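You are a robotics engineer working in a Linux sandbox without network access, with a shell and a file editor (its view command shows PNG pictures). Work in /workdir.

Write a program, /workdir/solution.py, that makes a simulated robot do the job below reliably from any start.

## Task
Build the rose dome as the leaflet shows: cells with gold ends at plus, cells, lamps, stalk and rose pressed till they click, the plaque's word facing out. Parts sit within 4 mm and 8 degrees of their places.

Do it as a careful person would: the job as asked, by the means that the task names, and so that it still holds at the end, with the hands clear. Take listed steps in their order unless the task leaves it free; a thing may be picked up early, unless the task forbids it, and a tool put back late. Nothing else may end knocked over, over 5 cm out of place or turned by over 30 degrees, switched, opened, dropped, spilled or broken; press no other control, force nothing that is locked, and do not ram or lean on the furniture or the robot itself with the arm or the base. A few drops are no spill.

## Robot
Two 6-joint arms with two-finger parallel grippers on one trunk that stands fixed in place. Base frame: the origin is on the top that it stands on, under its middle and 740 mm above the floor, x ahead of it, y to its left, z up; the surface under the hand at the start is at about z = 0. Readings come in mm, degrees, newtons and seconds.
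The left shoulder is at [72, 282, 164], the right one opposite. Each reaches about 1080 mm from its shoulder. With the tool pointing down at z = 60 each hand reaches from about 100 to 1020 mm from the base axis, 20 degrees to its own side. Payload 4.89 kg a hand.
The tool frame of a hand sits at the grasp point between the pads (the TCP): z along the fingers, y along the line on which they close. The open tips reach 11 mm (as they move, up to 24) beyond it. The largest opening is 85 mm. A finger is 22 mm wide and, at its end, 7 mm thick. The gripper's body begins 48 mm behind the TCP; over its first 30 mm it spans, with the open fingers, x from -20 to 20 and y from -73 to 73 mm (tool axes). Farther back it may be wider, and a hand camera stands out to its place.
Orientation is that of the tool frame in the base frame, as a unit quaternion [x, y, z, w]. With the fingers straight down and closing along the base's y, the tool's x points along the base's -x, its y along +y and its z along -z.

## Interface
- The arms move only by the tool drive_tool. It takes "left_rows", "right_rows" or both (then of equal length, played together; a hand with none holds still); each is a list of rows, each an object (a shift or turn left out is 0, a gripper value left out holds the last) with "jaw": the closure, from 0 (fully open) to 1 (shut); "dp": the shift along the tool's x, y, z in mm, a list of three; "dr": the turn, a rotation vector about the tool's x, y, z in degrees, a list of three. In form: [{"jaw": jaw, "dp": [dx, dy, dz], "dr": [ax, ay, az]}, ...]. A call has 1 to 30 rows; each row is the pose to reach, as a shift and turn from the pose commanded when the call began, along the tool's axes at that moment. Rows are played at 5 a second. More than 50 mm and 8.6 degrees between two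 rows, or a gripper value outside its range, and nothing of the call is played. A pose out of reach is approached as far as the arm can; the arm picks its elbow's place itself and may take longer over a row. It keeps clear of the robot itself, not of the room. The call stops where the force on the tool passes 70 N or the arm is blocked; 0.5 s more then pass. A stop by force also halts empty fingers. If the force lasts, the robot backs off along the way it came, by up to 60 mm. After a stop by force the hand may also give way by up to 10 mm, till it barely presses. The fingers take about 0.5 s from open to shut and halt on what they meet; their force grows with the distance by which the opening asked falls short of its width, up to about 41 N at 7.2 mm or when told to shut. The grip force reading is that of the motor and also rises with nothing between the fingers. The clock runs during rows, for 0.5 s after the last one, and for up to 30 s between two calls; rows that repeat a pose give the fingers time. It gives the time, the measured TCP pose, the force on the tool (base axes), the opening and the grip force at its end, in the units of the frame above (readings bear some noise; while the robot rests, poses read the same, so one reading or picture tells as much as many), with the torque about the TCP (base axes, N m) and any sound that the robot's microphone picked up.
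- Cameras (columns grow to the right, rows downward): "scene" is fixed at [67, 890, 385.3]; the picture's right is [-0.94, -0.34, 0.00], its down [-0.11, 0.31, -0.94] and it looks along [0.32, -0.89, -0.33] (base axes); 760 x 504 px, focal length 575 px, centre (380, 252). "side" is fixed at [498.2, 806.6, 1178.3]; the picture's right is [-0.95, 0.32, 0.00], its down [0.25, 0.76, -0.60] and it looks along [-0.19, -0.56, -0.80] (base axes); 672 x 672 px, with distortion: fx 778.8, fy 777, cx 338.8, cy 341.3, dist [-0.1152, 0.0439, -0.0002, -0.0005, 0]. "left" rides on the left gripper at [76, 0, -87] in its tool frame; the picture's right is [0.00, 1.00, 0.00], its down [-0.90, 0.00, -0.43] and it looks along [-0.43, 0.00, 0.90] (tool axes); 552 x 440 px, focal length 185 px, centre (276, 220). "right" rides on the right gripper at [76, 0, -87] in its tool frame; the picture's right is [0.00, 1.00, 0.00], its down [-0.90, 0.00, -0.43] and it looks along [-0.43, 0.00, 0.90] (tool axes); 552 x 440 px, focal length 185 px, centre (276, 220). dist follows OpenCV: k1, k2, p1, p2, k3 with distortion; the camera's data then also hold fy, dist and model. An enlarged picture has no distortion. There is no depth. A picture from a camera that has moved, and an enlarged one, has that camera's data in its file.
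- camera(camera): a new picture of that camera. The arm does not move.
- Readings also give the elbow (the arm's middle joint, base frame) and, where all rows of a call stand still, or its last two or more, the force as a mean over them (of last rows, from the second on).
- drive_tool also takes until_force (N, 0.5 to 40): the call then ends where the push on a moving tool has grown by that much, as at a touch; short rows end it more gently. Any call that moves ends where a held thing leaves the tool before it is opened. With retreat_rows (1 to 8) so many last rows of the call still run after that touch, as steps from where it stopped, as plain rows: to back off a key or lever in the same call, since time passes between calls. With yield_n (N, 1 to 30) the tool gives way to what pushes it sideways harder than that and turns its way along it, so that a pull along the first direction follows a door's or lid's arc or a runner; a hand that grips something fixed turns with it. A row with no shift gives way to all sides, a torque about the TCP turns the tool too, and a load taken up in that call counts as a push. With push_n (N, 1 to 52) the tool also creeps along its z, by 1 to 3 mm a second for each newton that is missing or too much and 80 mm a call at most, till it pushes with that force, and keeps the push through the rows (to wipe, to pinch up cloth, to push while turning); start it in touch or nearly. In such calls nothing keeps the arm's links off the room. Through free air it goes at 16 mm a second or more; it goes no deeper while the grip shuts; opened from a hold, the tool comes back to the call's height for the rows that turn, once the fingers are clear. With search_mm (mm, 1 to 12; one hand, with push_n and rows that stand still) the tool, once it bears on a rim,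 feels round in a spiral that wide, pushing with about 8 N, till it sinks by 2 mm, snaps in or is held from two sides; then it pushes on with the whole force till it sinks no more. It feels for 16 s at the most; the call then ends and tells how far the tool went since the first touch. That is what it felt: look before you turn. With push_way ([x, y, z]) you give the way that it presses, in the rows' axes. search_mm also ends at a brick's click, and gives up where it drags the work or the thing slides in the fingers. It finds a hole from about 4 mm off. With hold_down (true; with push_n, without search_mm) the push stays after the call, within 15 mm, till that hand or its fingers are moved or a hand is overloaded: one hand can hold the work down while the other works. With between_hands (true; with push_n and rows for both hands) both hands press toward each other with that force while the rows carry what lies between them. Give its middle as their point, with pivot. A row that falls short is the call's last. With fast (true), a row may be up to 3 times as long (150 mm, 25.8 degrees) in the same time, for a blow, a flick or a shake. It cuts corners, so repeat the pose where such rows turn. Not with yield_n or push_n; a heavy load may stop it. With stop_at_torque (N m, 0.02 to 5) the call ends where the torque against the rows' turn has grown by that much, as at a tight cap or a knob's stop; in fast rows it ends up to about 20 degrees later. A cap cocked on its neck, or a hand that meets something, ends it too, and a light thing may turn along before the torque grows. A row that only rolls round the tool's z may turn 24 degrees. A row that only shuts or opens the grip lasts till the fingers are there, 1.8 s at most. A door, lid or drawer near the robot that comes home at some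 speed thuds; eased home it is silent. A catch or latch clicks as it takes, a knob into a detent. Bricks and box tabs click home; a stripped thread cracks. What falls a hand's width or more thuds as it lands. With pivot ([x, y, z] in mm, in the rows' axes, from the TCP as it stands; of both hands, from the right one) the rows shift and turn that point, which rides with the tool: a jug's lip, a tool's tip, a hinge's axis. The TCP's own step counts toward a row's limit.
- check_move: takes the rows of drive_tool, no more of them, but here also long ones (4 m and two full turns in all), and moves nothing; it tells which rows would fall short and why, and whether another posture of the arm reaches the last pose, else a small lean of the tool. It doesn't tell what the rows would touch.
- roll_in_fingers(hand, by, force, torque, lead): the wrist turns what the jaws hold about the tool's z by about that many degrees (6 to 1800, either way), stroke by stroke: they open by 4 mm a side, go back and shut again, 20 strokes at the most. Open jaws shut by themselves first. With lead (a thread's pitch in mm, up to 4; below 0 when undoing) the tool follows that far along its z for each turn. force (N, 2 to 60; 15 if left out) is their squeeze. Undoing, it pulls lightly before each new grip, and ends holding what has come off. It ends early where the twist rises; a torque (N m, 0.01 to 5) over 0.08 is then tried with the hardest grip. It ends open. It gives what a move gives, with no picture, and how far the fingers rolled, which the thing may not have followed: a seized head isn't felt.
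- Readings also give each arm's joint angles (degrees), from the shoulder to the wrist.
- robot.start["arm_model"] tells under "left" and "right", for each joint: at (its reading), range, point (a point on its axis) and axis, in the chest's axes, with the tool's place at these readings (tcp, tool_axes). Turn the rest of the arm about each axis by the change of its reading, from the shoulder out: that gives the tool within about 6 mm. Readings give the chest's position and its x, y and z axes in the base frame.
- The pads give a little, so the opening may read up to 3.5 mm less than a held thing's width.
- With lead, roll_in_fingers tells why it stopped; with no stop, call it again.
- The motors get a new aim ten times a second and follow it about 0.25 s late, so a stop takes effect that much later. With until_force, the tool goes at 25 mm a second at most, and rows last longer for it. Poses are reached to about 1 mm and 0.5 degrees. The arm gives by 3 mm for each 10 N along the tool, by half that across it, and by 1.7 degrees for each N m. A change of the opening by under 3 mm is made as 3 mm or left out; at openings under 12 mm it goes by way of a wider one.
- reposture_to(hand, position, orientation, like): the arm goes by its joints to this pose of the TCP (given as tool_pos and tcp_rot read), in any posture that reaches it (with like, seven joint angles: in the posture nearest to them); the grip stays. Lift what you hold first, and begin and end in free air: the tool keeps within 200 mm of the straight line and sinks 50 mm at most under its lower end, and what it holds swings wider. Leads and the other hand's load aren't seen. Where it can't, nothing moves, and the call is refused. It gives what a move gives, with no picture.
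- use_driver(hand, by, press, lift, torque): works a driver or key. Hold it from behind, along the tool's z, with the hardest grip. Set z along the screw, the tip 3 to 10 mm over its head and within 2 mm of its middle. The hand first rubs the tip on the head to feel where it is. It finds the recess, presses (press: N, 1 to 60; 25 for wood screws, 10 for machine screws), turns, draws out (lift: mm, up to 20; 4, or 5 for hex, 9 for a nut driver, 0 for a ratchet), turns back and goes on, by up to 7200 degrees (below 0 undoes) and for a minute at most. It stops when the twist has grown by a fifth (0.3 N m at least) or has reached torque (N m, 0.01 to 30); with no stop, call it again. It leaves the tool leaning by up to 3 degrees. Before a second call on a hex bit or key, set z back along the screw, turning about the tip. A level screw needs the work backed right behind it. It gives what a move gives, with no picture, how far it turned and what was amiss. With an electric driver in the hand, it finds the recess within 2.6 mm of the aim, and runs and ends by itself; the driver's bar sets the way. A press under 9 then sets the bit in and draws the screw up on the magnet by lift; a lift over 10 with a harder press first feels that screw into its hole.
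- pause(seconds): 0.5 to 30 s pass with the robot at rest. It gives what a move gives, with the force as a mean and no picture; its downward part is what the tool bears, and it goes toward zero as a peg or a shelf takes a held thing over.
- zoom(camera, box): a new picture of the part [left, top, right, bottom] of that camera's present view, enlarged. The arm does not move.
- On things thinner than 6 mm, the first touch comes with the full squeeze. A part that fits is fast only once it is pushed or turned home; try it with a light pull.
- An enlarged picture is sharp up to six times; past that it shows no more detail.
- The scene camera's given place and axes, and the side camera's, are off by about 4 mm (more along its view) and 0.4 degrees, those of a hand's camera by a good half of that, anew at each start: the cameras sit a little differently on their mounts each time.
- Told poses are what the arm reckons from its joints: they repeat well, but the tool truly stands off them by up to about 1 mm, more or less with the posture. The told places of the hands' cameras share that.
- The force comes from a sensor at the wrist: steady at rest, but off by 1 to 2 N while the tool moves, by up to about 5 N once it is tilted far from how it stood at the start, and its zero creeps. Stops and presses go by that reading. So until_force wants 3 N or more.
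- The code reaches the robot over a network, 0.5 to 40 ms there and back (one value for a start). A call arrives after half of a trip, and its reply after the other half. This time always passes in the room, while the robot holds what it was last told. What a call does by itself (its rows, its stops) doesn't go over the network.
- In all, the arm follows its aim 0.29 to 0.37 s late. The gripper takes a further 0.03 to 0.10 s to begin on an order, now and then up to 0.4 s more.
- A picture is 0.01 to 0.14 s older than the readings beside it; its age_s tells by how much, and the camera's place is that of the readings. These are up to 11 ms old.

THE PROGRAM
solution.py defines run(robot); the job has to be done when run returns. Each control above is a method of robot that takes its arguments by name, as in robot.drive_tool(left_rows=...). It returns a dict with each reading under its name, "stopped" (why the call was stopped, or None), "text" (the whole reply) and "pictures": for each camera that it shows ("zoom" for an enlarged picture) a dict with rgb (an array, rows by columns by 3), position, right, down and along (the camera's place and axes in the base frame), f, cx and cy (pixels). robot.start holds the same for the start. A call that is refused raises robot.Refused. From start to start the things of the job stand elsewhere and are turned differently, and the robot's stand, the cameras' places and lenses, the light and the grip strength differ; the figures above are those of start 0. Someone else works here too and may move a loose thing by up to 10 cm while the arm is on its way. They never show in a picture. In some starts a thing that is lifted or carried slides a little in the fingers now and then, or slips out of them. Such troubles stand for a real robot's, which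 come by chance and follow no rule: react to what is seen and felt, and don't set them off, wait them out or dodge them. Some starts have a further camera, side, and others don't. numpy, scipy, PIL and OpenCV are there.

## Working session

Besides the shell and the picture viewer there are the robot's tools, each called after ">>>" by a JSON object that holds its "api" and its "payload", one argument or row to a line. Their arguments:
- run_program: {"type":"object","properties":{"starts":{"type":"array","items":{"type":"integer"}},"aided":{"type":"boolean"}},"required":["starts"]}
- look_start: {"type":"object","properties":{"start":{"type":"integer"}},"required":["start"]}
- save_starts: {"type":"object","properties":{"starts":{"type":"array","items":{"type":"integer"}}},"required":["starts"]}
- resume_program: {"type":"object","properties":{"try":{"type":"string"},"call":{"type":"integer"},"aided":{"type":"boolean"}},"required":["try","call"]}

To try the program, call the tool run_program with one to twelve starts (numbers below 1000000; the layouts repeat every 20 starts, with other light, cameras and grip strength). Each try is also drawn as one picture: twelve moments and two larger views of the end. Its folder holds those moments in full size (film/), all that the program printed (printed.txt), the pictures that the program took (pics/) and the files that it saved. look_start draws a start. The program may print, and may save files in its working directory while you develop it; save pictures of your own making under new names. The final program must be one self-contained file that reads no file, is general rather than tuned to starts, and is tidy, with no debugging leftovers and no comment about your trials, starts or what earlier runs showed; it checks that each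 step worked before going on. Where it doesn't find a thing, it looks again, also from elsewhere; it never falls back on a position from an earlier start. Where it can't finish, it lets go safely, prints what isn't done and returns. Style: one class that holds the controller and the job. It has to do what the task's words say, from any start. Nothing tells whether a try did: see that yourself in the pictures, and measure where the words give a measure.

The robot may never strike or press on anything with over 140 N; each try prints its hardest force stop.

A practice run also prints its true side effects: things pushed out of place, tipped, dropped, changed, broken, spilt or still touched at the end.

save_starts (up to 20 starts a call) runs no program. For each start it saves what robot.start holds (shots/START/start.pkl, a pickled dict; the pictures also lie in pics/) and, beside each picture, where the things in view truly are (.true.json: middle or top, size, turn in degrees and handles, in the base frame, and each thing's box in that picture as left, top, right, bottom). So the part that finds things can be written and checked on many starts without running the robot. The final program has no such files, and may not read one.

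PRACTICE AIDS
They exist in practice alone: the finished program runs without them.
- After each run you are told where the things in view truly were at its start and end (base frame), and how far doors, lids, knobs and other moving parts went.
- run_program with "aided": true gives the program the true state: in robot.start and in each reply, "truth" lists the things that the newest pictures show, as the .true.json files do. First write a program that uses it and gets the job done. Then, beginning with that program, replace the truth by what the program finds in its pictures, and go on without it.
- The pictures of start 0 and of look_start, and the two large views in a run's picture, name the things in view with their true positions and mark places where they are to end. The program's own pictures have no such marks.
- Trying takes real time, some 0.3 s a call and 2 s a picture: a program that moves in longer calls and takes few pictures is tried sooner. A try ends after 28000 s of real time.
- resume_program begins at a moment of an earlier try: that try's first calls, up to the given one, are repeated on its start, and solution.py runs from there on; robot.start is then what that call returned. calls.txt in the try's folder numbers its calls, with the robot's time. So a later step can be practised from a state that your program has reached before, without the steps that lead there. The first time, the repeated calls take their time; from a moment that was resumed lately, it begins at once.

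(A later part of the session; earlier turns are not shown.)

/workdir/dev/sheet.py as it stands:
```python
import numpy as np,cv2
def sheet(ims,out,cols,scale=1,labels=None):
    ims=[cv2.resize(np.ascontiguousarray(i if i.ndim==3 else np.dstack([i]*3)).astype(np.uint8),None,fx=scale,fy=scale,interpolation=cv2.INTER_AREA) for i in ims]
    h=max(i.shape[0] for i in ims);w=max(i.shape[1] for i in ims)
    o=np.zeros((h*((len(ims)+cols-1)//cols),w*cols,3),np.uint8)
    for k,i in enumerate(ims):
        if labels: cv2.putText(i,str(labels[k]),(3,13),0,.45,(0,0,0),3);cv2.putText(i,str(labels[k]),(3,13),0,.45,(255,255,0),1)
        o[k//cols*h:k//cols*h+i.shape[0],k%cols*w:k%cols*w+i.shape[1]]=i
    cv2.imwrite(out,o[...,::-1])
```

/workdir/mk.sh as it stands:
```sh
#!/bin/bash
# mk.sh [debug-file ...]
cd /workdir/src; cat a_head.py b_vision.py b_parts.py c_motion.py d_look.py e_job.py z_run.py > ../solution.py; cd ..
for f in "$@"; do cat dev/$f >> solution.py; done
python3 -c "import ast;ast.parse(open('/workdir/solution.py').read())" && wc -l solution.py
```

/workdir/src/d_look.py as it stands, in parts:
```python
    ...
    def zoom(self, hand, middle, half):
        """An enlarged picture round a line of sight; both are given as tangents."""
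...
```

View /workdir/runs/059_start304/film.png

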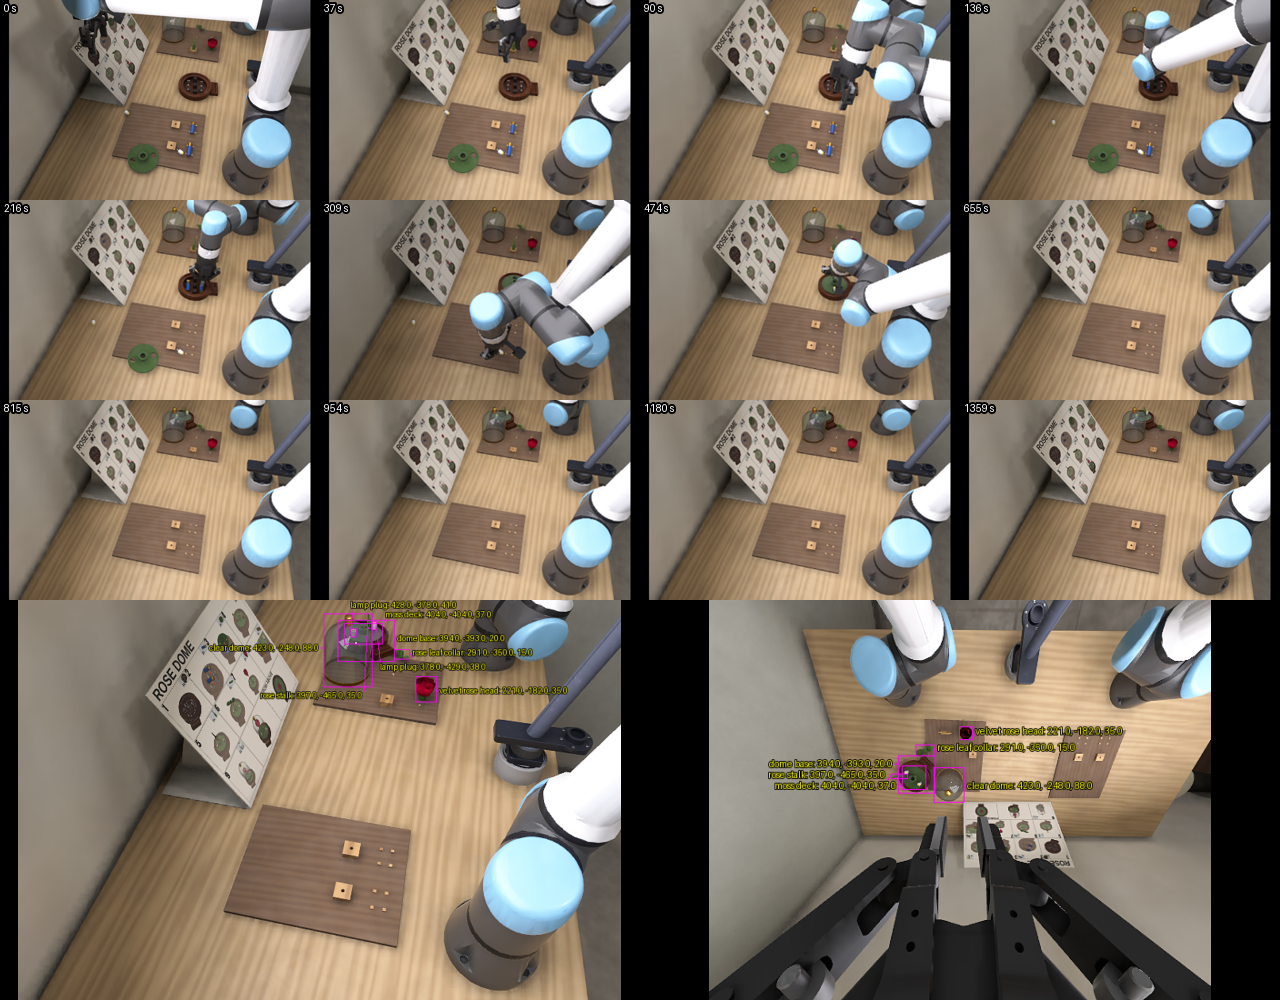

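```bash
cd /workdir; ls runs/059_start304; ls runs/059_start304/film; cat runs/059_start304/printed.txt; ls runs/059_start304/pics | wc -l; sed -n '1,5p' runs/059_start304/calls.txt; cat dev/x_debug.py
```

```text
calls.txt
film
film.png
pics
printed.txt
solution.py
00_0s.png
01_37s.png
02_90s.png
03_136s.png
04_216s.png
05_309s.png
06_474s.png
07_655s.png
08_815s.png
09_954s.png
10_1180s.png
11_1359s.png
Trying again: the base is not to be seen
Trying again: the base is not to be seen
Giving up: the stalk could not be fitted
Not fitted: stalk, collar, rose, plaque, dome
614
1 0.1 s check_move
2 4.3 s drive_tool
3 4.3 s check_move
4 7.5 s drive_tool
5 7.6 s zoom

# ======== development only ========
import time as _time, pickle as _pickle, traceback as _tb
np.set_printoptions(precision=1, suppress=True, linewidth=200)
_print = print
_LOG = open("log.txt", "w")
def log(*a):
    _print(*[round(float(x), 2) if isinstance(x, (float, np.floating)) else x for x in a], file=_LOG, flush=True)
TAGS = {"base": "dome base", "cell": "battery cell", "lamp": "lamp plug", "deck": "moss deck", "stalk": "rose stalk", "collar": "rose leaf collar", "rose": "velvet rose head", "plaque": "brass plaque", "dome": "clear dome"}
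CENTRE = {"base": (0, -13.5, 15), "cell": (0, 0, 0), "lamp": (0, 0, 14.5), "deck": (0, 0, 9), "stalk": (0, 0, 38), "collar": (0, 0, 8.5), "rose": (0, 0, 26.5), "plaque": (0, 0, 14), "dome": (0, 0, 80)}
_STATE = SimpleNamespace(truth=[], n=0, b=None, tag="", depth=0, quiet=0)
class Spy:
    def __init__(s, robot): s._r = robot; s.start = robot.start; s.Refused = robot.Refused
    def __getattr__(s, name):
        f = getattr(s._r, name)
        def g(**k):
            r = f(**k); _STATE.n += 1
            if r.get("truth"): _STATE.truth = r["truth"]
            if name == "drive_tool":
                h = "left" if "left_rows" in k else "right"
                if _STATE.depth or r["stopped"] or r.get("heard"):
                    log("    #%d" % _STATE.n, h[0], np.array(r[h + "_tool_pos"]), "F", np.array(r[h + "_contact_force"]), "w", r[h + "_width"], r[h + "_finger_force"], r.get("heard") or "", "TOUCH" if "lies on the row" in (r["stopped"] or "") else (r["stopped"] or "")[:150])
                if len(r["text"].split("\n")[0]) > 0 and not r["stopped"] and "commanded" in r["text"]: log("    TEXT", r["text"][:300])
            if name == "check_move" and "every row is in reach" not in r["text"]: log("    check:", r["text"][:5], r["text"].split("(", 1)[-1][:75].replace("\n", " "))
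            return r
        return g
def versus(kind, pose):
    c = place(pose, CENTRE.get(kind.name, (0, 0, 0)))
    T = [t for t in _STATE.truth if t["name"] == TAGS.get(kind.name)]
    tilt = angle_between(pose[:3, 2], Z)
    if not T: return "%s tilt %.1f" % (c, tilt)
    t = min(T, key=lambda t: length(np.array(t["centre"]) - c))
    yaw = "" if kind.round else " dyaw %.1f" % wrap(bearing(pose[:3, 0]) - t["yaw"], 180 if kind in (DECK, COLLAR) else 360)
    return "%s err %s tilt %.1f/%s%s" % (c, c - t["centre"], tilt, t["tilt"], yaw)
_make_view, _fit = make_view, fit
def make_view(picture, *a):
    v = _make_view(picture, *a); v.rgb = picture["rgb"]; return v
def draw(name, kind, pose, views):
    ims = []
    for v in views:
        im = v.rgb.copy(); im[v.free == 0] = im[v.free == 0] * 0.75 + (0, 0, 50)
        for sh, pt, px, n in contour(kind, pose, v):
            for q in px: cv2.circle(im, tuple(np.round(q * 8).astype(int).tolist()), 9, (255, 0, 255), -1, cv2.LINE_AA, 3)
        ims.append(cv2.copyMakeBorder(im, 0, max(0, 450 - im.shape[0]), 0, 0, 0)[:450])
    cv2.imwrite("v%04d_%s_%s.jpg" % (_STATE.n, name, kind.name), np.hstack(ims)[..., ::-1])
_view_of = RoseDomeBuilder.view_of
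def _v(self, hand, *a, **k):
    v = _view_of(self, hand, *a, **k); v.tool = self.measured(hand); v.hand = hand; return v
RoseDomeBuilder.view_of = _v
def fit(kind, seed, views, *a, **k):
    import sys
    out = _fit(kind, seed, views, *a, **k)
    who = sys._getframe(1).f_code.co_name
    if who == "<genexpr>": who = sys._getframe(2).f_code.co_name
    if who in vars(RoseDomeBuilder) and who not in ("update_things", "find_base"):
        pose, move = out[0], twist(inverse(seed) @ out[0])
        if who == "check_grip":
            move = (place(pose, kind.spot) - place(seed, kind.spot), twist(pose @ inverse(seed))[1]); pose = views[0].tool @ pose
        log("  #%d" % _STATE.n, who, kind.name, "sup", out[1], "moved", move[0], move[1], versus(kind, pose))
        draw(who, kind, out[0], views)
        if KEEP and who in KEEP:
            _pickle.dump(dict(hand=views[0].hand, kind=kind.name, seed=seed, pose=out[0], truth=_STATE.truth, views=[dict(rgb=cv2.imencode(".png", v.rgb)[1], free=cv2.imencode(".png", v.free)[1], camera=v.camera, f=v.f, centre=v.centre, tool=v.tool) for v in views], gains=_STATE.b.gains, widths={h: _STATE.b.width(h) for h in HANDS}), open("k%04d_%s_%s.pkl" % (_STATE.n, who, kind.name), "wb"))
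    return out
KEEP = ("check_grip", "refit_base", "pick", "read_word", "examine", "in_place", "search_base")
def _wrap(name, loud=False, show=lambda r: ""):
    if not hasattr(RoseDomeBuilder, name): return
    f = getattr(RoseDomeBuilder, name)
    def g(self, *a, **k):
        if name != "direct_grasp" or not _STATE.quiet: log("#%d t%.0f r%.0f" % (_STATE.n, self.reply["time"], _time.time() - _STATE.t0), name, *[x if isinstance(x, (str, int)) else getattr(getattr(x, "kind", x), "name", "") for x in a])
        _STATE.depth += loud; _STATE.quiet += name == "set_down"
        try:
            r = f(self, *a, **k)
        except RuntimeError as e:
            log("  !!", name, e); raise
        finally:
            _STATE.depth -= loud; _STATE.quiet -= name == "set_down"
        if show(r): log("  ->", show(r))
        return r
    setattr(RoseDomeBuilder, name, g)
for _n in ("calibrate", "fetch", "secure", "recover", "set_down", "search_base"): _wrap(_n)
for _n in ("pick", "insert", "leave", "let_go", "press_from_above", "drag"): _wrap(_n, True)
_wrap("direct_grasp", show=lambda g: g and "price %.1f open %s tilt %.0f az %.0f" % (g.price, g.opening, angle_between(g.tool[:3, 2], -Z), bearing(-g.tool[:3, 0])))
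_wrap("update_things", show=lambda r: " ".join("%s%s%.2f" % (t.kind.name, np.round(spot_of(t)).astype(int), t.score) for t in _STATE.b.loose))
_wrap("find_wall", show=lambda r: "wall %d" % _STATE.b.wall)
_press = RoseDomeBuilder.press_in
def _p(self, hand, seat):
    off = lambda: place(self.measured(hand) @ self.held[hand].grip) - place(self.base.pose @ seat)
    h0 = off()[2]; r = _press(self, hand, seat)
    log("  went_in", self.held[hand].kind.name, "touch", h0, "end", off(), "F", self.push(hand), "click" if self.clicked else "", r); return r
RoseDomeBuilder.press_in = _p
_tap = RoseDomeBuilder.tap_in
def _f(self, hand, goal, *a):
    n = _STATE.n; r = _tap(self, hand, goal, *a)
    log("  taps", self.held[hand].kind.name, (_STATE.n - n) // 2, place(self.measured(hand)) - place(goal), r); return r
RoseDomeBuilder.tap_in = _f
_update = RoseDomeBuilder.update_things
def _u(self, hand, view):
    _update(self, hand, view)
    im = view.rgb.copy()
    for t in self.loose + ([self.base] if self.base else []):
        q = project(view, spot_of(t)); cv2.putText(im, "%s %.2f" % (t.kind.name, t.score), tuple(np.clip(q + 8, -2000, 2000).astype(int).tolist()), 0, 0.5, (255, 0, 255), 1)
    cv2.imwrite("s%04d_%s.jpg" % (_STATE.n, hand), im[..., ::-1])
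RoseDomeBuilder.update_things = _u
def report(b):
    log("  FINAL", [s.kind.name for s in b.steps if not s.done])
def run(robot):
    _STATE.t0 = _time.time(); _STATE.truth = robot.start.get("truth") or []
    b = _STATE.b = RoseDomeBuilder(Spy(robot))
    try: b.build()
    except BaseException:
        log(_tb.format_exc()); print(_tb.format_exc()[-300:])
    if _STATE.truth: report(b)
    log("END #%d t%.0f r%.0f cpu%.0f" % (_STATE.n, b.reply["time"], _time.time() - _STATE.t0, _time.process_time()))
```

```bash
cd /workdir/runs/059_start304; awk '$2>470 && $2<660' calls.txt | grep -v check_move | awk '{printf "%s:%s:%s  ", $1,$2,substr($4,1,1)}'; echo; ls pics | head -5; ls pics | sed -n '300,305p'; cat /workdir/dev/js.py
```

```text
346:471.2:d  347:474.1:d  348:474.1:z  349:474.1:z  351:479.4:d  353:482.3:d  354:482.3:z  355:482.4:z  356:482.4:z  357:482.4:z  359:486.8:d  360:486.8:z  362:488.9:d  363:488.9:z  365:493.0:d  366:493.0:z  370:497.6:d  371:497.6:z  372:499.6:d  373:502.5:d  374:504.1:d  375:506.3:d  378:509.5:d  379:509.5:z  381:511.4:d  382:511.4:z  383:511.4:z  384:512.5:d  385:513.5:d  386:515.4:d  387:515.4:z  390:517.4:d  391:517.4:z  393:522.1:d  394:522.1:z  395:522.2:z  396:522.2:z  397:522.2:z  400:527.9:d  401:527.9:z  403:531.6:d  404:531.6:z  405:531.7:z  406:531.7:z  407:531.7:z  410:536.3:d  411:536.3:z  413:542.0:d  414:542.9:d  415:542.9:z  416:542.9:z  417:543.0:z  418:543.0:z  419:545.9:d  420:552.6:d  421:558.2:d  422:563.8:d  423:569.5:d  424:575.1:d  425:580.7:d  426:585.0:d  427:586.1:d  428:588.1:d  429:590.7:d  430:592.3:d  431:594.2:d  433:597.4:d  434:597.5:z  435:597.5:z  436:597.5:z  437:597.6:z  439:602.5:d  440:602.5:z  442:604.6:d  443:604.6:z  445:608.7:d  446:608.8:z  448:614.3:d  449:614.4:z  451:616.4:d  452:616.5:z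  454:620.6:d  455:620.6:z  459:625.3:d  460:625.3:z  461:627.4:d  462:630.0:d  463:631.6:d  464:633.8:d  467:635.6:d  468:635.6:z  470:639.1:d  471:639.1:z  472:639.2:z  473:639.2:z  474:639.3:z  477:643.7:d  478:643.7:z  480:645.6:d  481:645.6:z  483:649.9:d  484:650.0:z  485:650.0:z  486:650.0:z  487:650.1:z  490:655.0:d  491:655.0:z  493:656.9:d  494:657.0:z  495:657.0:z  496:658.0:d  497:659.6:d  
000_left.json
000_left.png
000_right.json
000_right.png
000_scene.json
518_zoom.png
519_zoom.json
519_zoom.png
520_zoom.json
520_zoom.png
521_zoom.json
import sys,glob,cv2,os
sys.path.insert(0,'/workdir/dev')
from sheet import sheet
# js.py cols scale patterns...
cols,scale=int(sys.argv[1]),float(sys.argv[2])
fs=sorted(f for p in sys.argv[3:] for f in glob.glob(p))
ims=[];labs=[]
for f in fs:
    im=cv2.imread(f)[...,::-1]
    n=max(1,round(im.shape[1]/552))
    w=im.shape[1]//n
    for k in range(n): ims.append(im[:,k*w:(k+1)*w]);labs.append((os.path.dirname(f).split('start')[-1]+' ' if '/' in f else '')+os.path.basename(f)[1:-4])
sheet(ims,'/tmp/a.png',cols,scale,labs)
```

```bash
cd /workdir; cp solution.py /tmp/final_v1.py; ./mk.sh x_debug.py; python3 dev/js.py 3 0.7 'runs/059_start304/film/0[67]*.png' >/dev/null 2>&1; echo done
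```

```text
1703 solution.py
done
```

>>> {"api": "run_program", "payload": {
  "starts": [304,301],
  "aided": true
}}

```text
start 304: the program ran to its end; ended at 781 s after 603 calls; force stops 0; side effects: none; picture: runs/060_start304/film.png
truly, at the start (base frame, mm): dome base middle [255.0, 84.0, 15.0], turned -84.0 degrees; moss deck middle [401.0, 447.0, 17.0], turned 27.0 degrees; rose leaf collar middle [291.0, -349.0, 15.0], turned 113.0 degrees; brass plaque middle [221.0, -262.0, 22.0], turned -92.0 degrees; clear dome middle [423.0, -248.0, 88.0], turned 176.0 degrees; battery cell middle [251.0, 385.0, 15.0], turned -90.0 degrees; battery cell middle [251.0, 295.0, 15.0], turned -90.0 degrees; lamp plug middle [282.0, 400.0, 15.0], turned -117.0 degrees; lamp plug middle [512.0, 279.0, 15.0], turned -121.0 degrees; rose stalk middle [305.0, -149.0, 48.0], turned -92.0 degrees; velvet rose head middle [221.0, -182.0, 35.0], turned -40.0 degrees; rose dome leaflet middle [630.0, 33.0, 133.0], turned -90.0 degrees; rose dome trimmings board middle [327.0, -225.0, 11.0], turned -92.0 degrees; rose dome parts board middle [360.0, 340.0, 10.0], turned -90.0 degrees
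truly, at the end (base frame, mm): dome base middle [256.0, 83.0, 15.0], turned -84.0 degrees; moss deck middle [269.0, 85.0, 33.0], turned -84.0 degrees; rose leaf collar middle [269.0, 86.0, 63.0], turned 97.0 degrees; brass plaque middle [183.0, 75.0, 20.0], turned -84.0 degrees; clear dome middle [270.0, 84.0, 104.0], turned -132.0 degrees; battery cell middle [241.0, 82.0, 13.0], turned -83.0 degrees; battery cell middle [297.0, 88.0, 14.0], turned -84.0 degrees; lamp plug middle [273.0, 49.0, 35.0], turned 60.0 degrees; lamp plug middle [265.0, 121.0, 35.0], turned -175.0 degrees; rose stalk middle [269.0, 85.0, 58.0], turned -71.0 degrees; velvet rose head middle [269.0, 85.0, 112.0], turned -19.0 degrees
The rose dome is built.

start 301: the program ran to its end; ended at 1195 s after 813 calls; force stops 0; side effects: none; picture: runs/060_start301/film.png
truly, at the start (base frame, mm): dome base middle [354.0, 51.0, 15.0], turned 114.0 degrees; moss deck middle [514.0, 370.0, 17.0], turned -87.0 degrees; rose leaf collar middle [343.0, -262.0, 17.0], turned -92.0 degrees; brass plaque middle [263.0, -265.0, 22.0], turned -92.0 degrees; clear dome middle [471.0, -268.0, 88.0], turned -132.0 degrees; battery cell middle [256.0, 410.0, 15.0], turned -96.0 degrees; battery cell middle [246.0, 320.0, 15.0], turned -96.0 degrees; lamp plug middle [356.0, 414.0, 15.0], turned -137.0 degrees; lamp plug middle [337.0, 262.0, 15.0], turned 119.0 degrees; rose stalk middle [346.0, -152.0, 48.0], turned -92.0 degrees; velvet rose head middle [126.0, -207.0, 27.0], turned -137.0 degrees; rose dome leaflet middle [640.0, 66.0, 133.0], turned -89.0 degrees; rose dome parts board middle [359.0, 353.0, 10.0], turned -96.0 degrees; rose dome trimmings board middle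 [369.0, -228.0, 11.0], turned -92.0 degrees
truly, at the end (base frame, mm): dome base middle [353.0, 49.0, 15.0], turned 114.0 degrees; moss deck middle [340.0, 44.0, 33.0], turned 114.0 degrees; rose leaf collar middle [346.0, -196.0, 17.0], turned -172.0 degrees; brass plaque middle [263.0, -265.0, 22.0], turned -92.0 degrees; clear dome middle [471.0, -268.0, 88.0], turned -132.0 degrees; battery cell middle [366.0, 55.0, 14.0], turned 115.0 degrees; battery cell middle [315.0, 32.0, 14.0], turned 114.0 degrees; lamp plug middle [326.0, 76.0, 35.0], turned 66.0 degrees; lamp plug middle [355.0, 11.0, 35.0], turned 22.0 degrees; rose stalk middle [340.0, 44.0, 57.0], turned -89.0 degrees; velvet rose head middle [126.0, -207.0, 27.0], turned -137.0 degrees
Trying again: the left hand was stopped: stopped in row 6 (left hand): the held thing left the tool; the commanded pose is now the measured one
Trying again: the lamp does not click home
Trying again: the right hand was stopped: stopped in row 7 (right hand): the held thing left the tool; the commanded pose is now the measured one
Giving up: the collar could not be fitted
Not fitted: collar, rose, plaque, dome
```

```bash
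cd /workdir; L=runs/060_start301/log.txt; n=$(grep -n "pick right collar" $L | head -1 | cut -d: -f1); sed -n "$((n-8)),$((n+90))p" $L | grep -v "^    check" | cut -c1-190
```

```text
    #523 r [340.2  42.8 121.1] F [ 1.4 -0.9 -0.6] w 8.0 0.0  
#523 t676 r592 fetch collar
#529 t681 r596 update_things right 
  -> dome[ 472 -268  158]0.60 rose[ 125 -205   36]0.79 collar[ 344 -263   14]0.88
  #538 examine collar sup 0.9 moved [0.4 1.2 2.4] [ 0.1 -3.4  0.1] [ 342.9 -262.8   17. ] err [-0.1 -0.8  0. ] tilt 0.3/0 dyaw 0.3
  #538 examine collar sup 0.9 moved [ 0.  0. -0.] [ 0.1 -0.1  0. ] [ 342.9 -262.8   17. ] err [-0.1 -0.8  0. ] tilt 0.4/0 dyaw 0.3
#538 t693 r605 direct_grasp right collar  
  -> price 0.8 open 25 tilt 0 az 88
#540 t693 r606 pick right collar collar
    #542 r [ 341.9 -262.3  123.5] F [ 1.5 -0.8  0. ] w 24.7 0.1  
    #543 r [ 342.2 -262.8   83.9] F [ 0.9 -1.   0.5] w 24.7 0.1  
  #544 pick collar sup 0.85 moved [0.2 0.  0.2] [-0. -0.  0.] [ 342.8 -262.6   17.2] err [-0.2 -0.6  0.2] tilt 0.3/0 dyaw 0.4
    #545 r [ 342.9 -262.1   56.3] F [ 1.4 -0.8  0.5] w 24.7 0.0  
    #546 r [ 343.2 -263.2   38.3] F [ 1.1 -0.8  0.4] w 24.7 0.0  
    #547 r [ 343.2 -263.2   38.2] F [ 1.2 -0.9  0.2] w 12.9 34.0  
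    #548 r [ 342.8 -263.    77.7] F [ 1.  -0.8  0. ] w 12.9 34.0  
#548 t709 r617 insert right 
    #551 r [ 368.1 -162.3  143.6] F [ 1.1 -1.1  0. ] w 0.0 27.3 thud stopped in row 7 (right hand): the held thing left the tool; the commanded pose is now the measured one
  !! insert the right hand was stopped: stopped in row 7 (right hand): the held thing left the tool; the commanded pose is now the measured one
  !! fetch the right hand was stopped: stopped in row 7 (right hand): the held thing left the tool; the commanded pose is now the measured one
#551 t711 r619 recover collar
#553 t715 r621 fetch collar
#561 t722 r626 update_things left 
  -> dome[ 472 -268  158]0.60 rose[ 125 -205   36]0.79
#569 t728 r631 update_things right 
  -> dome[ 473 -269  158]0.59 rose[ 126 -205   36]0.78 collar[ 350 -195   14]0.84 plaque[ 264 -266   28]0.90
#569 t728 r631 search_base collar
  #580 search_base collar sup 0.13 moved [-0.7  2.  -1.7] [-0.6  0.5 -3.7] [338.5  41.4  64.7] err [ -9.5 236.4  47.7] tilt 0.8/180 dyaw -83.5
  #591 examine collar sup 0.83 moved [ 1.4 -0.4 -2.3] [-0.2  1.4 -0.5] [ 348.4 -195.9   15.4] err [ 0.4 -0.9 -1.6] tilt 179.7/180 dyaw 0.2
  #591 examine collar sup 0.84 moved [ 0.1  0.2 -0. ] [ 0.8 -0.1 -0. ] [ 348.3 -195.9   15.3] err [ 0.3 -0.9 -1.7] tilt 179.6/180 dyaw 0.2
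#591 t760 r650 fetch collar
#597 t764 r653 update_things right 
  -> dome[ 473 -269  158]0.56 rose[ 126 -205   36]0.79 collar[ 350 -195   14]0.81 plaque[ 263 -265   27]0.46
  #606 examine collar sup 0.84 moved [ 0.9 -0.4 -2.5] [-0.6  1.9 -0.6] [ 348.4 -195.8   15.8] err [ 0.4 -0.8 -1.2] tilt 179.8/180 dyaw 0.3
  #606 examine collar sup 0.83 moved [0. 0. 0.] [ 0.1 -0.   0.1] [ 348.4 -195.8   15.7] err [ 0.4 -0.8 -1.3] tilt 179.8/180 dyaw 0.3
#606 t774 r660 direct_grasp right collar  
#606 t774 r660 direct_grasp left collar  
#606 t774 r660 direct_grasp right collar  7
#606 t774 r660 direct_grasp left collar  7
#606 t774 r673 drag right collar
    #609 r [ 348.4 -195.4   73. ] F [ 1.4 -0.9  0.3] w 0.0 27.2  
    #610 r [ 348.2 -196.    48.5] F [ 1.5 -0.7  1.2] w 0.0 23.8  TOUCH
    #611 r [ 348.2 -195.9   48.4] F [ 0.7 -0.8  3.5] w 0.0 24.3  
    #612 r [ 315.9 -227.4   46.5] F [ 1.4 -0.6  0.2] w 0.0 27.3  
    #613 r [ 315.7 -227.8   87.1] F [ 1.2 -0.9 -0.2] w 0.0 27.2  
#613 t803 r690 fetch collar
#619 t807 r693 update_things right 
  -> dome[ 472 -269  158]0.58 rose[ 125 -205   36]0.81 collar[ 349 -196   14]0.83
  #628 examine collar sup 0.85 moved [ 0.6 -0.5 -2.1] [-2.5  1.9 -0.7] [ 348.1 -195.9   15.3] err [ 0.1 -0.9 -1.7] tilt 179.2/180 dyaw 0.0
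  #628 examine collar sup 0.87 moved [ 0.1 -0.  -0. ] [-0.2 -0.1 -0. ] [ 348.1 -195.8   15.4] err [ 0.1 -0.8 -1.6] tilt 179.5/180 dyaw -0.0
#628 t817 r700 direct_grasp right collar  
#628 t817 r700 direct_grasp left collar  
#628 t817 r700 direct_grasp right collar  7
#628 t817 r700 direct_grasp left collar  7
#628 t817 r713 drag right collar
    #631 r [ 347.4 -195.4   72.8] F [ 1.3 -0.6  0.6] w 0.0 27.4  
    #632 r [ 347.8 -195.8   48.5] F [ 1.3 -1.1  1.3] w 0.0 23.9  TOUCH
    #633 r [ 347.8 -195.8   48.4] F [ 0.7 -1.2  4. ] w 0.0 24.1  
    #634 r [ 316.1 -227.2   46.9] F [ 1.6 -0.5  0.1] w 0.0 27.2  
    #635 r [ 315.6 -227.1   86.4] F [ 1.6 -0.4 -0.2] w 0.0 27.8  
#635 t845 r731 fetch collar
#641 t849 r735 update_things right 
  -> dome[ 473 -268  158]0.58 rose[ 124 -206   36]0.75 collar[ 349 -195   14]0.85 plaque[ 264 -266   27]0.86
  #650 examine collar sup 0.85 moved [ 1.6 -0.9 -2.5] [-0.6  1.8 -0.5] [ 347.8 -196.1   15.5] err [-0.2 -1.1 -1.5] tilt 179.6/180 dyaw 0.1
  #650 examine collar sup 0.86 moved [ 0.  0. -0.] [0.2 0.  0. ] [ 347.7 -196.1   15.5] err [-0.3 -1.1 -1.5] tilt 179.6/180 dyaw 0.1
#650 t860 r742 direct_grasp right collar  
#650 t860 r742 direct_grasp left collar  
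#650 t860 r742 direct_grasp right collar  7
#650 t860 r742 direct_grasp left collar  7
#650 t860 r755 drag right collar
    #653 r [ 347.8 -195.7   73.5] F [ 1.2 -0.6  0.6] w 0.0 26.1  
    #654 r [ 347.4 -196.3   48.4] F [ 0.9 -0.5  1.4] w 0.0 23.8  TOUCH
    #655 r [ 347.4 -196.3   48.3] F [ 0.1 -1.1  3.8] w 0.0 23.7  
    #656 r [ 315.2 -227.9   46.7] F [ 1.8 -0.3  0.4] w 0.0 26.0  
    #657 r [ 314.8 -227.8   86.9] F [ 1.  -0.6  0.2] w 0.0 26.2  
#657 t888 r773 fetch collar
#663 t892 r776 update_things right 
  -> dome[ 473 -269  158]0.60 rose[ 124 -210   36]0.78 collar[ 349 -196   13]0.81
  #672 examine collar sup 0.62 moved [ 0.5 -0.4  3.4] [1.5 2.  1. ] [ 347.8 -195.8   17.1] err [-0.2 -0.8  0.1] tilt 3.0/180 dyaw 0.5
  #672 examine collar sup 0.83 moved [-0.  0. -0.] [ 0.2  0.  -0. ] [ 347.6 -196.    15.8] err [-0.4 -1.  -1.2] tilt 179.5/180 dyaw 0.2
#672 t902 r784 direct_grasp right collar  
#672 t902 r784 direct_grasp left collar  
#672 t902 r784 direct_grasp right collar  7
#672 t902 r784 direct_grasp left collar  7
#672 t902 r797 drag right collar
    #675 r [ 347.2 -195.6   73. ] F [ 1.2 -0.8  0.6] w 0.0 27.2  
    #676 r [ 347.7 -195.6   48.4] F [ 1.4 -1.1  1.7] w 0.0 24.4  TOUCH
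    #677 r [ 347.7 -195.6   48.3] F [ 0.9 -1.2  3.9] w 0.0 24.1  
    #678 r [ 315.3 -226.8   47. ] F [ 1.4 -0.6  0.4] w 0.0 27.4  
    #679 r [ 314.8 -227.3   86.8] F [ 1.2 -1.   0. ] w 0.0 27.5  
#679 t931 r815 fetch collar
#685 t934 r818 update_things right 
  -> dome[ 472 -268  158]0.61 rose[ 125 -205   36]0.83 collar[ 348 -195   13]0.79 plaque[ 263 -265   27]0.86
  #694 examine collar sup 0.64 moved [1.1 0.9 3.6] [4.4 0.5 0.5] [ 347.4 -196.2   17.2] err [-0.6 -1.2  0.2] tilt 1.2/180 dyaw -0.0
  #694 examine collar sup 0.84 moved [-0.   0.1  0.1] [0.4 0.1 0. ] [ 347.3 -196.2   15.9] err [-0.7 -1.2 -1.1] tilt 179.6/180 dyaw 0.0
#694 t945 r826 direct_grasp right collar  
#694 t945 r826 direct_grasp left collar  
#694 t945 r826 direct_grasp right collar  7
#694 t945 r826 direct_grasp left collar  7
```

```bash
cd /workdir; L=runs/060_start301/log.txt; n=$(grep -n "held thing left" $L | head -1 | cut -d: -f1); sed -n "$((n-14)),$((n+75))p" $L | grep -v "^    check" | cut -c1-190
```

```text
  #331 pick lamp sup 0.86 moved [ 0.  -0.1  0.7] [ 0.4 -0.   0. ] [378.7 299.9  15.3] err [-0.3 -0.1  0.3] tilt 91.0/90
    #332 l [411.6 300.2  47. ] F [ 0.9 -1.7 -0.1] w 26.2 0.1  
    #333 l [400.1 300.1  33.7] F [ 1.  -1.3  0.5] w 26.2 0.1  
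    #334 l [400.1 300.1  33.7] F [ 1.2 -1.4  0.1] w 14.1 33.7  
    #335 l [399.4 300.   73.5] F [ 0.5 -1.6 -0.2] w 14.1 34.5  
#335 t431 r358 insert left 
    #338 l [306.6  84.3 155.5] F [1.5 3.2 0.2] w 14.1 33.5  
  #339 refit_base base sup 0.79 moved [ 0.2  0.3 -0.1] [-0. -0.  0.] [350.4  50.6  14.9] err [-0.6  0.6 -0.1] tilt 0.0/0 dyaw -0.3
    #341 l [306.2  85.7  85.2] F [1.5 2.9 0.7] w 14.1 33.7  
  #342 refit_base base sup 0.67 moved [ 0.3  0.2 -0.3] [-0.  -0.  -0.2] [350.1  50.8  14.7] err [-0.9  0.8 -0.3] tilt 0.0/0 dyaw -0.6
  #343 check_grip lamp sup 0.63 moved [ 0.3 -0.2  0.6] [-0.   1.8  0. ] [323.7  78.7  63.5] err [-1.3  0.7 -0.5] tilt 1.9/2
    #344 l [304.9  85.8  85.2] F [1.8 3.2 1. ] w 14.1 33.9  
    #345 l [305.8  85.7  71.5] F [1.3 3.1 0.9] w 14.1 33.9  
    #346 l [305.1  86.1  68.3] F [1.  3.4 0.9] w 14.1 33.9  
    #347 l [304.3  86.1  65.5] F [0.1 3.2 1.5] w 0.0 23.8  stopped in row 6 (left hand): the held thing left the tool; the commanded pose is now the measured one
  !! insert the left hand was stopped: stopped in row 6 (left hand): the held thing left the tool; the commanded pose is now the measured one
  !! fetch the left hand was stopped: stopped in row 6 (left hand): the held thing left the tool; the commanded pose is now the measured one
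#347 t443 r371 recover lamp
#349 t447 r375 fetch lamp
#355 t451 r379 update_things left 
  -> dome[ 475 -271  159]0.58 rose[ 124 -211   36]0.76 collar[ 346 -266   14]0.85 stalk[ 348 -156   34]0.77 lamp[330  65  11]0.41 plaque[ 265 -270   27]0.91
#363 t457 r384 update_things right 
  -> dome[ 473 -268  158]0.60 rose[ 126 -205   36]0.76 collar[ 344 -263   14]0.87 stalk[ 347 -153   34]0.80 lamp[ 553 -263   11]0.57
#363 t457 r385 search_base lamp
  #376 search_base lamp sup 0.76 moved [-1.6 -0.7  5.3] [ 4.7 -3.2 -0.2] [326.2  77.   42.4] err [-0.8  0.  -0.6] tilt 5.7/9
  #385 examine lamp sup 0.83 moved [0.6 0.5 0.2] [ 2.1 -2.6  1.1] [326.2  77.   42.6] err [-0.8 -0.  -0.4] tilt 9.0/9
  #385 examine lamp sup 0.32 moved [-1.1  1.  -0.2] [2.5 1.7 0.4] [323.2  79.2  34.5] err [-3.8  2.2 -8.5] tilt 97.7/9
#385 t488 r406 secure lamp
  #386 refit_base base sup 0.86 moved [-1.  -0.8  0. ] [-0.   0.   0.6] [351.2  50.3  15. ] err [0.2 0.3 0. ] tilt 0.0/0 dyaw -0.0
  #387 in_place lamp sup 0.88 moved [-0.8  1.7  0.9] [ 4.  -4.6 -0.2] [324.4  75.6  39.4] err [-2.6 -1.4 -3.6] tilt 6.1/9
#387 t488 r407 press_from_above left lamp
    #389 l [324.1  77.8  95.8] F [0.3 0.2 0.3] w 84.7 0.0  
    #390 l [324.1  77.8  95.8] F [-0.1  0.3  0.6] w 0.0 28.1  
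    #391 l [324.7  77.5  80.2] F [0.1 0.5 0.3] w 0.0 27.3  TOUCH
    #392 l [324.1  77.3  79.9] F [0.3 0.1 4.7] w 0.0 27.5  
    #393 l [324.6  77.2  79.3] F [-0.4  0.3  6.6] w 0.0 27.2  
    #394 l [324.8  77.5  78.9] F [-1.2 -0.2 10.4] w 0.0 26.5  
    #395 l [324.6  77.2  78.7] F [-1.3  1.2 15.4] w 0.0 27.3  
    #396 l [324.5  76.9  77.5] F [-4.6  2.6 19.9] w 0.0 27.0  
    #397 l [324.   77.   76.4] F [-5.3  2.7 22. ] w 0.0 26.9  
    #398 l [324.1  77.   76.2] F [-7.4  3.4 27.8] w 0.0 23.4  
    #399 l [324.2  77.   76. ] F [-9.6  4.6 33.6] w 0.0 23.7  
    #400 l [324.3  77.   75.9] F [-9.7  4.9 36.3] w 0.0 23.7  
    #401 l [324.6  77.1  75.7] F [-10.7   5.7  41.3] w 0.0 23.9  
    #402 l [324.7  77.   75.6] F [-12.3   6.5  46.7] w 0.0 24.0  
    #403 l [324.8  77.   75.5] F [-10.9   6.1  51.3] w 0.0 23.9  
    #404 l [324.9  77.   75.3] F [-11.7   7.3  57.1] w 0.0 23.8  
#404 t525 r451 let_go left 0
    #405 l [324.4  77.2  75.9] F [-1.3  1.5  3.9] w 0.0 27.3  
    #406 l [324.4  77.2  75.9] F [-1.6  1.2  3.7] w 0.0 27.5  
    #407 l [324.5  78.1 120. ] F [-0.3  0.4 -0.1] w 0.0 26.8  
  !! secure the lamp does not click home
#407 t531 r458 recover lamp
#409 t534 r459 fetch lamp
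#415 t540 r463 update_things left 
  -> dome[ 473 -268  158]0.60 rose[ 126 -205   36]0.76 collar[ 344 -263   14]0.87 stalk[ 347 -153   34]0.80 lamp[328  67  11]0.44
#423 t546 r468 update_things right 
  -> dome[ 473 -269  158]0.59 rose[ 126 -205   36]0.76 collar[ 345 -263   14]0.90 stalk[ 348 -152   44]0.70 lamp[ 553 -263   11]0.49
#423 t546 r470 search_base lamp
  #436 search_base lamp sup 0.77 moved [-1.  -0.5  0.9] [ 1.7 -1.9 -0.1] [325.7  76.8  38.4] err [-0.3  0.8  0.4] tilt 2.5/3
  #445 examine lamp sup 0.84 moved [ 0.2  0.3 -0.1] [  0.3  -0.8 -11.5] [325.5  76.7  38.3] err [-0.5  0.7  0.3] tilt 3.3/3
  #445 examine lamp sup 0.36 moved [-1.   0.6 -0. ] [1.8 0.6 0.2] [323.6  79.   35.8] err [-2.4  3.  -2.2] tilt 95.2/3
#445 t577 r491 secure lamp
  #446 refit_base base sup 0.84 moved [-0.8 -0.5  0.1] [0.  0.  0.2] [352.   49.8  15.1] err [-1.   0.8  0.1] tilt 0.0/0 dyaw 0.2
  #447 in_place lamp sup 0.89 moved [-0.1 -0.3 -0. ] [ 1.2 -1.9 -0. ] [325.7  76.9  38.5] err [-0.3  0.9  0.5] tilt 2.2/3
#447 t577 r492 press_from_above left lamp
    #449 l [324.9  76.4  96. ] F [ 0.2  0.5 -0.1] w 85.1 0.0  
    #450 l [325.   76.3  95.7] F [0.  0.7 0. ] w 0.0 25.6  
    #451 l [325.3  76.9  76.1] F [-0.3  0.6  0.4] w 0.0 24.3  TOUCH
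    #452 l [325.4  76.9  75.9] F [-0.9  1.7  5.4] w 0.0 24.2  
    #453 l [325.4  76.8  75.8] F [-2.3  2.4 11.2] w 0.0 23.8  
    #454 l [325.4  76.7  75.7] F [-1.5  2.1 15.9] w 0.0 23.7  
    #455 l [325.6  76.4  72.4] F [-0.8  0.4 10.3] w 0.0 23.7 snap 
#455 t591 r505 let_go left 0
    #456 l [325.4  76.8  72.5] F [-0.7  1.   3.2] w 0.0 24.5  
    #457 l [325.4  76.7  72.5] F [-0.5  0.9  2.8] w 0.0 23.9  
    #458 l [324.8  76.7 116.3] F [-0.3  0.4  0. ] w 0.0 25.8  
#458 t596 r510 fetch stalk
#466 t605 r517 update_things right 
  -> dome[ 473 -268  158]0.60 rose[ 125 -205   36]0.78 collar[ 344 -263   14]0.87 stalk[ 348 -152   44]0.71 plaque[ 263 -265   28]0.87
  #477 examine stalk sup 0.9 moved [-3.1  0.3  0.6] [0.3 2.  6.8] [ 346.4 -153.1   48.1] err [ 0.4 -1.1  0.1] tilt 0.4/0
  #477 examine stalk sup 0.91 moved [-0. -0.  0.] [-0.   0.  -8.6] [ 346.4 -153.1   48.1] err [ 0.4 -1.1  0.1] tilt 0.4/0
#477 t617 r526 direct_grasp right stalk  
  -> price 0.1 open 17 tilt 0 az 30
#479 t617 r528 pick right stalk stalk
    #481 r [ 346.4 -153.4  115.9] F [ 0.9 -1.1  0.5] w 17.1 0.0  
  #482 pick stalk sup 0.95 moved [ 0.4  0.3 -0.2] [ 0.2 -0.2  0. ] [ 346.7 -152.8   47.9] err [ 0.7 -0.8 -0.1] tilt 0.4/0
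    #483 r [ 346.3 -152.4   89.1] F [ 0.9 -1.1  0. ] w 17.1 0.1  
    #484 r [ 346.7 -152.6   70.8] F [ 1.1 -1.   0.4] w 17.1 0.0  
    #485 r [ 346.7 -152.5   70.8] F [ 0.9 -0.4  0.2] w 4.9 30.9  
```

```bash
cd /workdir; cat > solution.py <<'EOF'
import numpy as np, cv2
def run(robot):
    r = robot.start
    print({k: r.get(k) for k in ("time", "right_tool_pos", "right_tcp_rot", "right_contact_force", "right_width", "left_tool_pos", "heard", "stopped")})
    for c in ("scene", "side", "right"):
        try:
            r = robot.camera(camera=c)
        except Exception as e:
            continue
        print(c, [(t["name"], t["centre"], t["tilt"]) for t in r.get("truth", []) if t["name"] in ("dome base", "rose stalk", "moss deck")])
    robot.zoom(camera="scene", box=[300, 150, 570, 330])
    robot.zoom(camera="right", box=[176, 100, 376, 260])
EOF
```

```text
(no output)
```

>>> {"api": "resume_program", "payload": {
  "try": "059_start304",
  "call": 385,
  "aided": true
}}

```text
start 304: the program ran to its end; ended at 514 s after 5 calls; force stops 0; side effects: dome stem is still touched; picture: runs/061_start304/film.png
truly, at the start (base frame, mm): dome base middle [255.0, 84.0, 15.0], turned -84.0 degrees; moss deck middle [401.0, 447.0, 17.0], turned 27.0 degrees; rose leaf collar middle [291.0, -349.0, 15.0], turned 113.0 degrees; brass plaque middle [221.0, -262.0, 22.0], turned -92.0 degrees; clear dome middle [423.0, -248.0, 88.0], turned 176.0 degrees; battery cell middle [251.0, 385.0, 15.0], turned -90.0 degrees; battery cell middle [251.0, 295.0, 15.0], turned -90.0 degrees; lamp plug middle [282.0, 400.0, 15.0], turned -117.0 degrees; lamp plug middle [512.0, 279.0, 15.0], turned -121.0 degrees; rose stalk middle [305.0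, -149.0, 48.0], turned -92.0 degrees; velvet rose head middle [221.0, -182.0, 35.0], turned -40.0 degrees; rose dome leaflet middle [630.0, 33.0, 133.0], turned -90.0 degrees; rose dome trimmings board middle [327.0, -225.0, 11.0], turned -92.0 degrees; rose dome parts board middle [360.0, 340.0, 10.0], turned -90.0 degrees
truly, at the end (base frame, mm): dome base middle [257.0, 83.0, 16.0], turned -84.0 degrees; moss deck middle [271.0, 85.0, 34.0], turned -84.0 degrees; brass plaque middle [221.0, -262.0, 22.0], turned -92.0 degrees; clear dome middle [423.0, -248.0, 88.0], turned 176.0 degrees; lamp plug middle [266.0, 121.0, 36.0], turned -22.0 degrees; lamp plug middle [274.0, 49.0, 36.0], turned -7.0 degrees; rose stalk middle [271.0, 85.0, 63.0], turned -80.0 degrees; velvet rose head middle [221.0, -182.0, 35.0], turned -40.0 degrees; rose dome parts board middle [360.0, 340.0, 10.0], turned -90.0 degrees; rose dome trimmings board middle [327.0, -225.0, 11.0], turned -92.0 degrees; rose dome leaflet middle [629.0, 25.0, 133.0], turned -90.0 degrees
{'time': 513.5, 'right_tool_pos': [270.8, 84.7, 112.3], 'right_tcp_rot': [-0.435, 0.9, 0.009, 0.017], 'right_contact_force': [0.5, 0.4, -4.6], 'right_width': 4.7, 'left_tool_pos': [249.7, 198.3, 650.8], 'heard': None, 'stopped': "stopped in row 3 (right hand): the force on the tool changed by as much as was asked; the commanded pose now lies on the row's line, as far along as the tool got"}
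scene [('dome base', [257.0, 83.0, 16.0], 0), ('moss deck', [271.0, 84.0, 34.0], 0), ('rose stalk', [271.0, 85.0, 63.0], 0)]
side [('dome base', [257.0, 83.0, 16.0], 1), ('moss deck', [271.0, 85.0, 34.0], 1), ('rose stalk', [271.0, 85.0, 63.0], 0)]
right [('dome base', [257.0, 83.0, 16.0], 1), ('moss deck', [271.0, 85.0, 34.0], 1), ('rose stalk', [271.0, 85.0, 63.0], 0)]
```

>>> {"api": "resume_program", "payload": {
  "try": "059_start304",
  "call": 381,
  "aided": true
}}

```text
start 304: the program ran to its end; ended at 512 s after 5 calls; force stops 0; side effects: dome stem is still touched; picture: runs/062_start304/film.png
truly, at the start (base frame, mm): dome base middle [255.0, 84.0, 15.0], turned -84.0 degrees; moss deck middle [401.0, 447.0, 17.0], turned 27.0 degrees; rose leaf collar middle [291.0, -349.0, 15.0], turned 113.0 degrees; brass plaque middle [221.0, -262.0, 22.0], turned -92.0 degrees; clear dome middle [423.0, -248.0, 88.0], turned 176.0 degrees; battery cell middle [251.0, 385.0, 15.0], turned -90.0 degrees; battery cell middle [251.0, 295.0, 15.0], turned -90.0 degrees; lamp plug middle [282.0, 400.0, 15.0], turned -117.0 degrees; lamp plug middle [512.0, 279.0, 15.0], turned -121.0 degrees; rose stalk middle [305.0, -149.0, 48.0], turned -92.0 degrees; velvet rose head middle [221.0, -182.0, 35.0], turned -40.0 degrees; rose dome leaflet middle [630.0, 33.0, 133.0], turned -90.0 degrees; rose dome trimmings board middle [327.0, -225.0, 11.0], turned -92.0 degrees; rose dome parts board middle [360.0, 340.0, 10.0], turned -90.0 degrees
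truly, at the end (base frame, mm): dome base middle [257.0, 83.0, 15.0], turned -84.0 degrees; moss deck middle [272.0, 85.0, 33.0], turned -84.0 degrees; brass plaque middle [221.0, -262.0, 22.0], turned -92.0 degrees; clear dome middle [423.0, -248.0, 88.0], turned 176.0 degrees; lamp plug middle [267.0, 121.0, 35.0], turned -22.0 degrees; lamp plug middle [275.0, 49.0, 35.0], turned -7.0 degrees; rose stalk middle [270.0, 85.0, 66.0], turned -79.0 degrees; velvet rose head middle [221.0, -182.0, 35.0], turned -40.0 degrees; rose dome parts board middle [360.0, 340.0, 10.0], turned -90.0 degrees; rose dome trimmings board middle [327.0, -225.0, 11.0], turned -92.0 degrees; rose dome leaflet middle [629.0, 25.0, 133.0], turned -90.0 degrees
{'time': 511.4, 'right_tool_pos': [270.3, 85.0, 115.5], 'right_tcp_rot': [-0.444, 0.896, -0.001, 0.0], 'right_contact_force': [-0.5, -0.1, -0.6], 'right_width': 4.7, 'left_tool_pos': [249.7, 198.3, 650.8], 'heard': None, 'stopped': None}
scene [('dome base', [257.0, 83.0, 15.0], 0), ('moss deck', [272.0, 85.0, 33.0], 0), ('rose stalk', [270.0, 85.0, 66.0], 1)]
side [('dome base', [257.0, 83.0, 15.0], 0), ('moss deck', [272.0, 85.0, 33.0], 0), ('rose stalk', [270.0, 85.0, 66.0], 1)]
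right [('dome base', [257.0, 83.0, 15.0], 0), ('moss deck', [272.0, 85.0, 33.0], 0), ('rose stalk', [270.0, 85.0, 66.0], 1)]
```

>>> {"api": "resume_program", "payload": {
  "try": "059_start304",
  "call": 378,
  "aided": true
}}

```text
start 304: the program ran to its end; ended at 510 s after 5 calls; force stops 0; side effects: dome stem is still touched; picture: runs/063_start304/film.png
truly, at the start (base frame, mm): dome base middle [255.0, 84.0, 15.0], turned -84.0 degrees; moss deck middle [401.0, 447.0, 17.0], turned 27.0 degrees; rose leaf collar middle [291.0, -349.0, 15.0], turned 113.0 degrees; brass plaque middle [221.0, -262.0, 22.0], turned -92.0 degrees; clear dome middle [423.0, -248.0, 88.0], turned 176.0 degrees; battery cell middle [251.0, 385.0, 15.0], turned -90.0 degrees; battery cell middle [251.0, 295.0, 15.0], turned -90.0 degrees; lamp plug middle [282.0, 400.0, 15.0], turned -117.0 degrees; lamp plug middle [512.0, 279.0, 15.0], turned -121.0 degrees; rose stalk middle [305.0, -149.0, 48.0], turned -92.0 degrees; velvet rose head middle [221.0, -182.0, 35.0], turned -40.0 degrees; rose dome leaflet middle [630.0, 33.0, 133.0], turned -90.0 degrees; rose dome trimmings board middle [327.0, -225.0, 11.0], turned -92.0 degrees; rose dome parts board middle [360.0, 340.0, 10.0], turned -90.0 degrees
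truly, at the end (base frame, mm): dome base middle [257.0, 83.0, 15.0], turned -84.0 degrees; moss deck middle [272.0, 85.0, 33.0], turned -84.0 degrees; brass plaque middle [221.0, -262.0, 22.0], turned -92.0 degrees; clear dome middle [423.0, -248.0, 88.0], turned 176.0 degrees; lamp plug middle [267.0, 121.0, 35.0], turned -22.0 degrees; lamp plug middle [275.0, 49.0, 35.0], turned -7.0 degrees; rose stalk middle [270.0, 85.0, 135.0], turned -79.0 degrees; velvet rose head middle [221.0, -182.0, 35.0], turned -40.0 degrees; rose dome parts board middle [360.0, 340.0, 10.0], turned -90.0 degrees; rose dome trimmings board middle [327.0, -225.0, 11.0], turned -92.0 degrees; rose dome leaflet middle [629.0, 25.0, 133.0], turned -90.0 degrees
{'time': 509.5, 'right_tool_pos': [269.7, 85.6, 184.9], 'right_tcp_rot': [-0.444, 0.896, 0.0, 0.001], 'right_contact_force': [0.4, 0.2, -0.1], 'right_width': 4.7, 'left_tool_pos': [249.7, 198.3, 650.8], 'heard': None, 'stopped': None}
scene [('dome base', [257.0, 83.0, 15.0], 0), ('moss deck', [272.0, 85.0, 33.0], 0), ('rose stalk', [270.0, 85.0, 135.0], 1)]
side [('dome base', [257.0, 83.0, 15.0], 0), ('moss deck', [272.0, 85.0, 33.0], 0), ('rose stalk', [270.0, 85.0, 135.0], 1)]
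right [('dome base', [257.0, 83.0, 15.0], 0), ('moss deck', [272.0, 85.0, 33.0], 0), ('rose stalk', [270.0, 85.0, 135.0], 1)]
```

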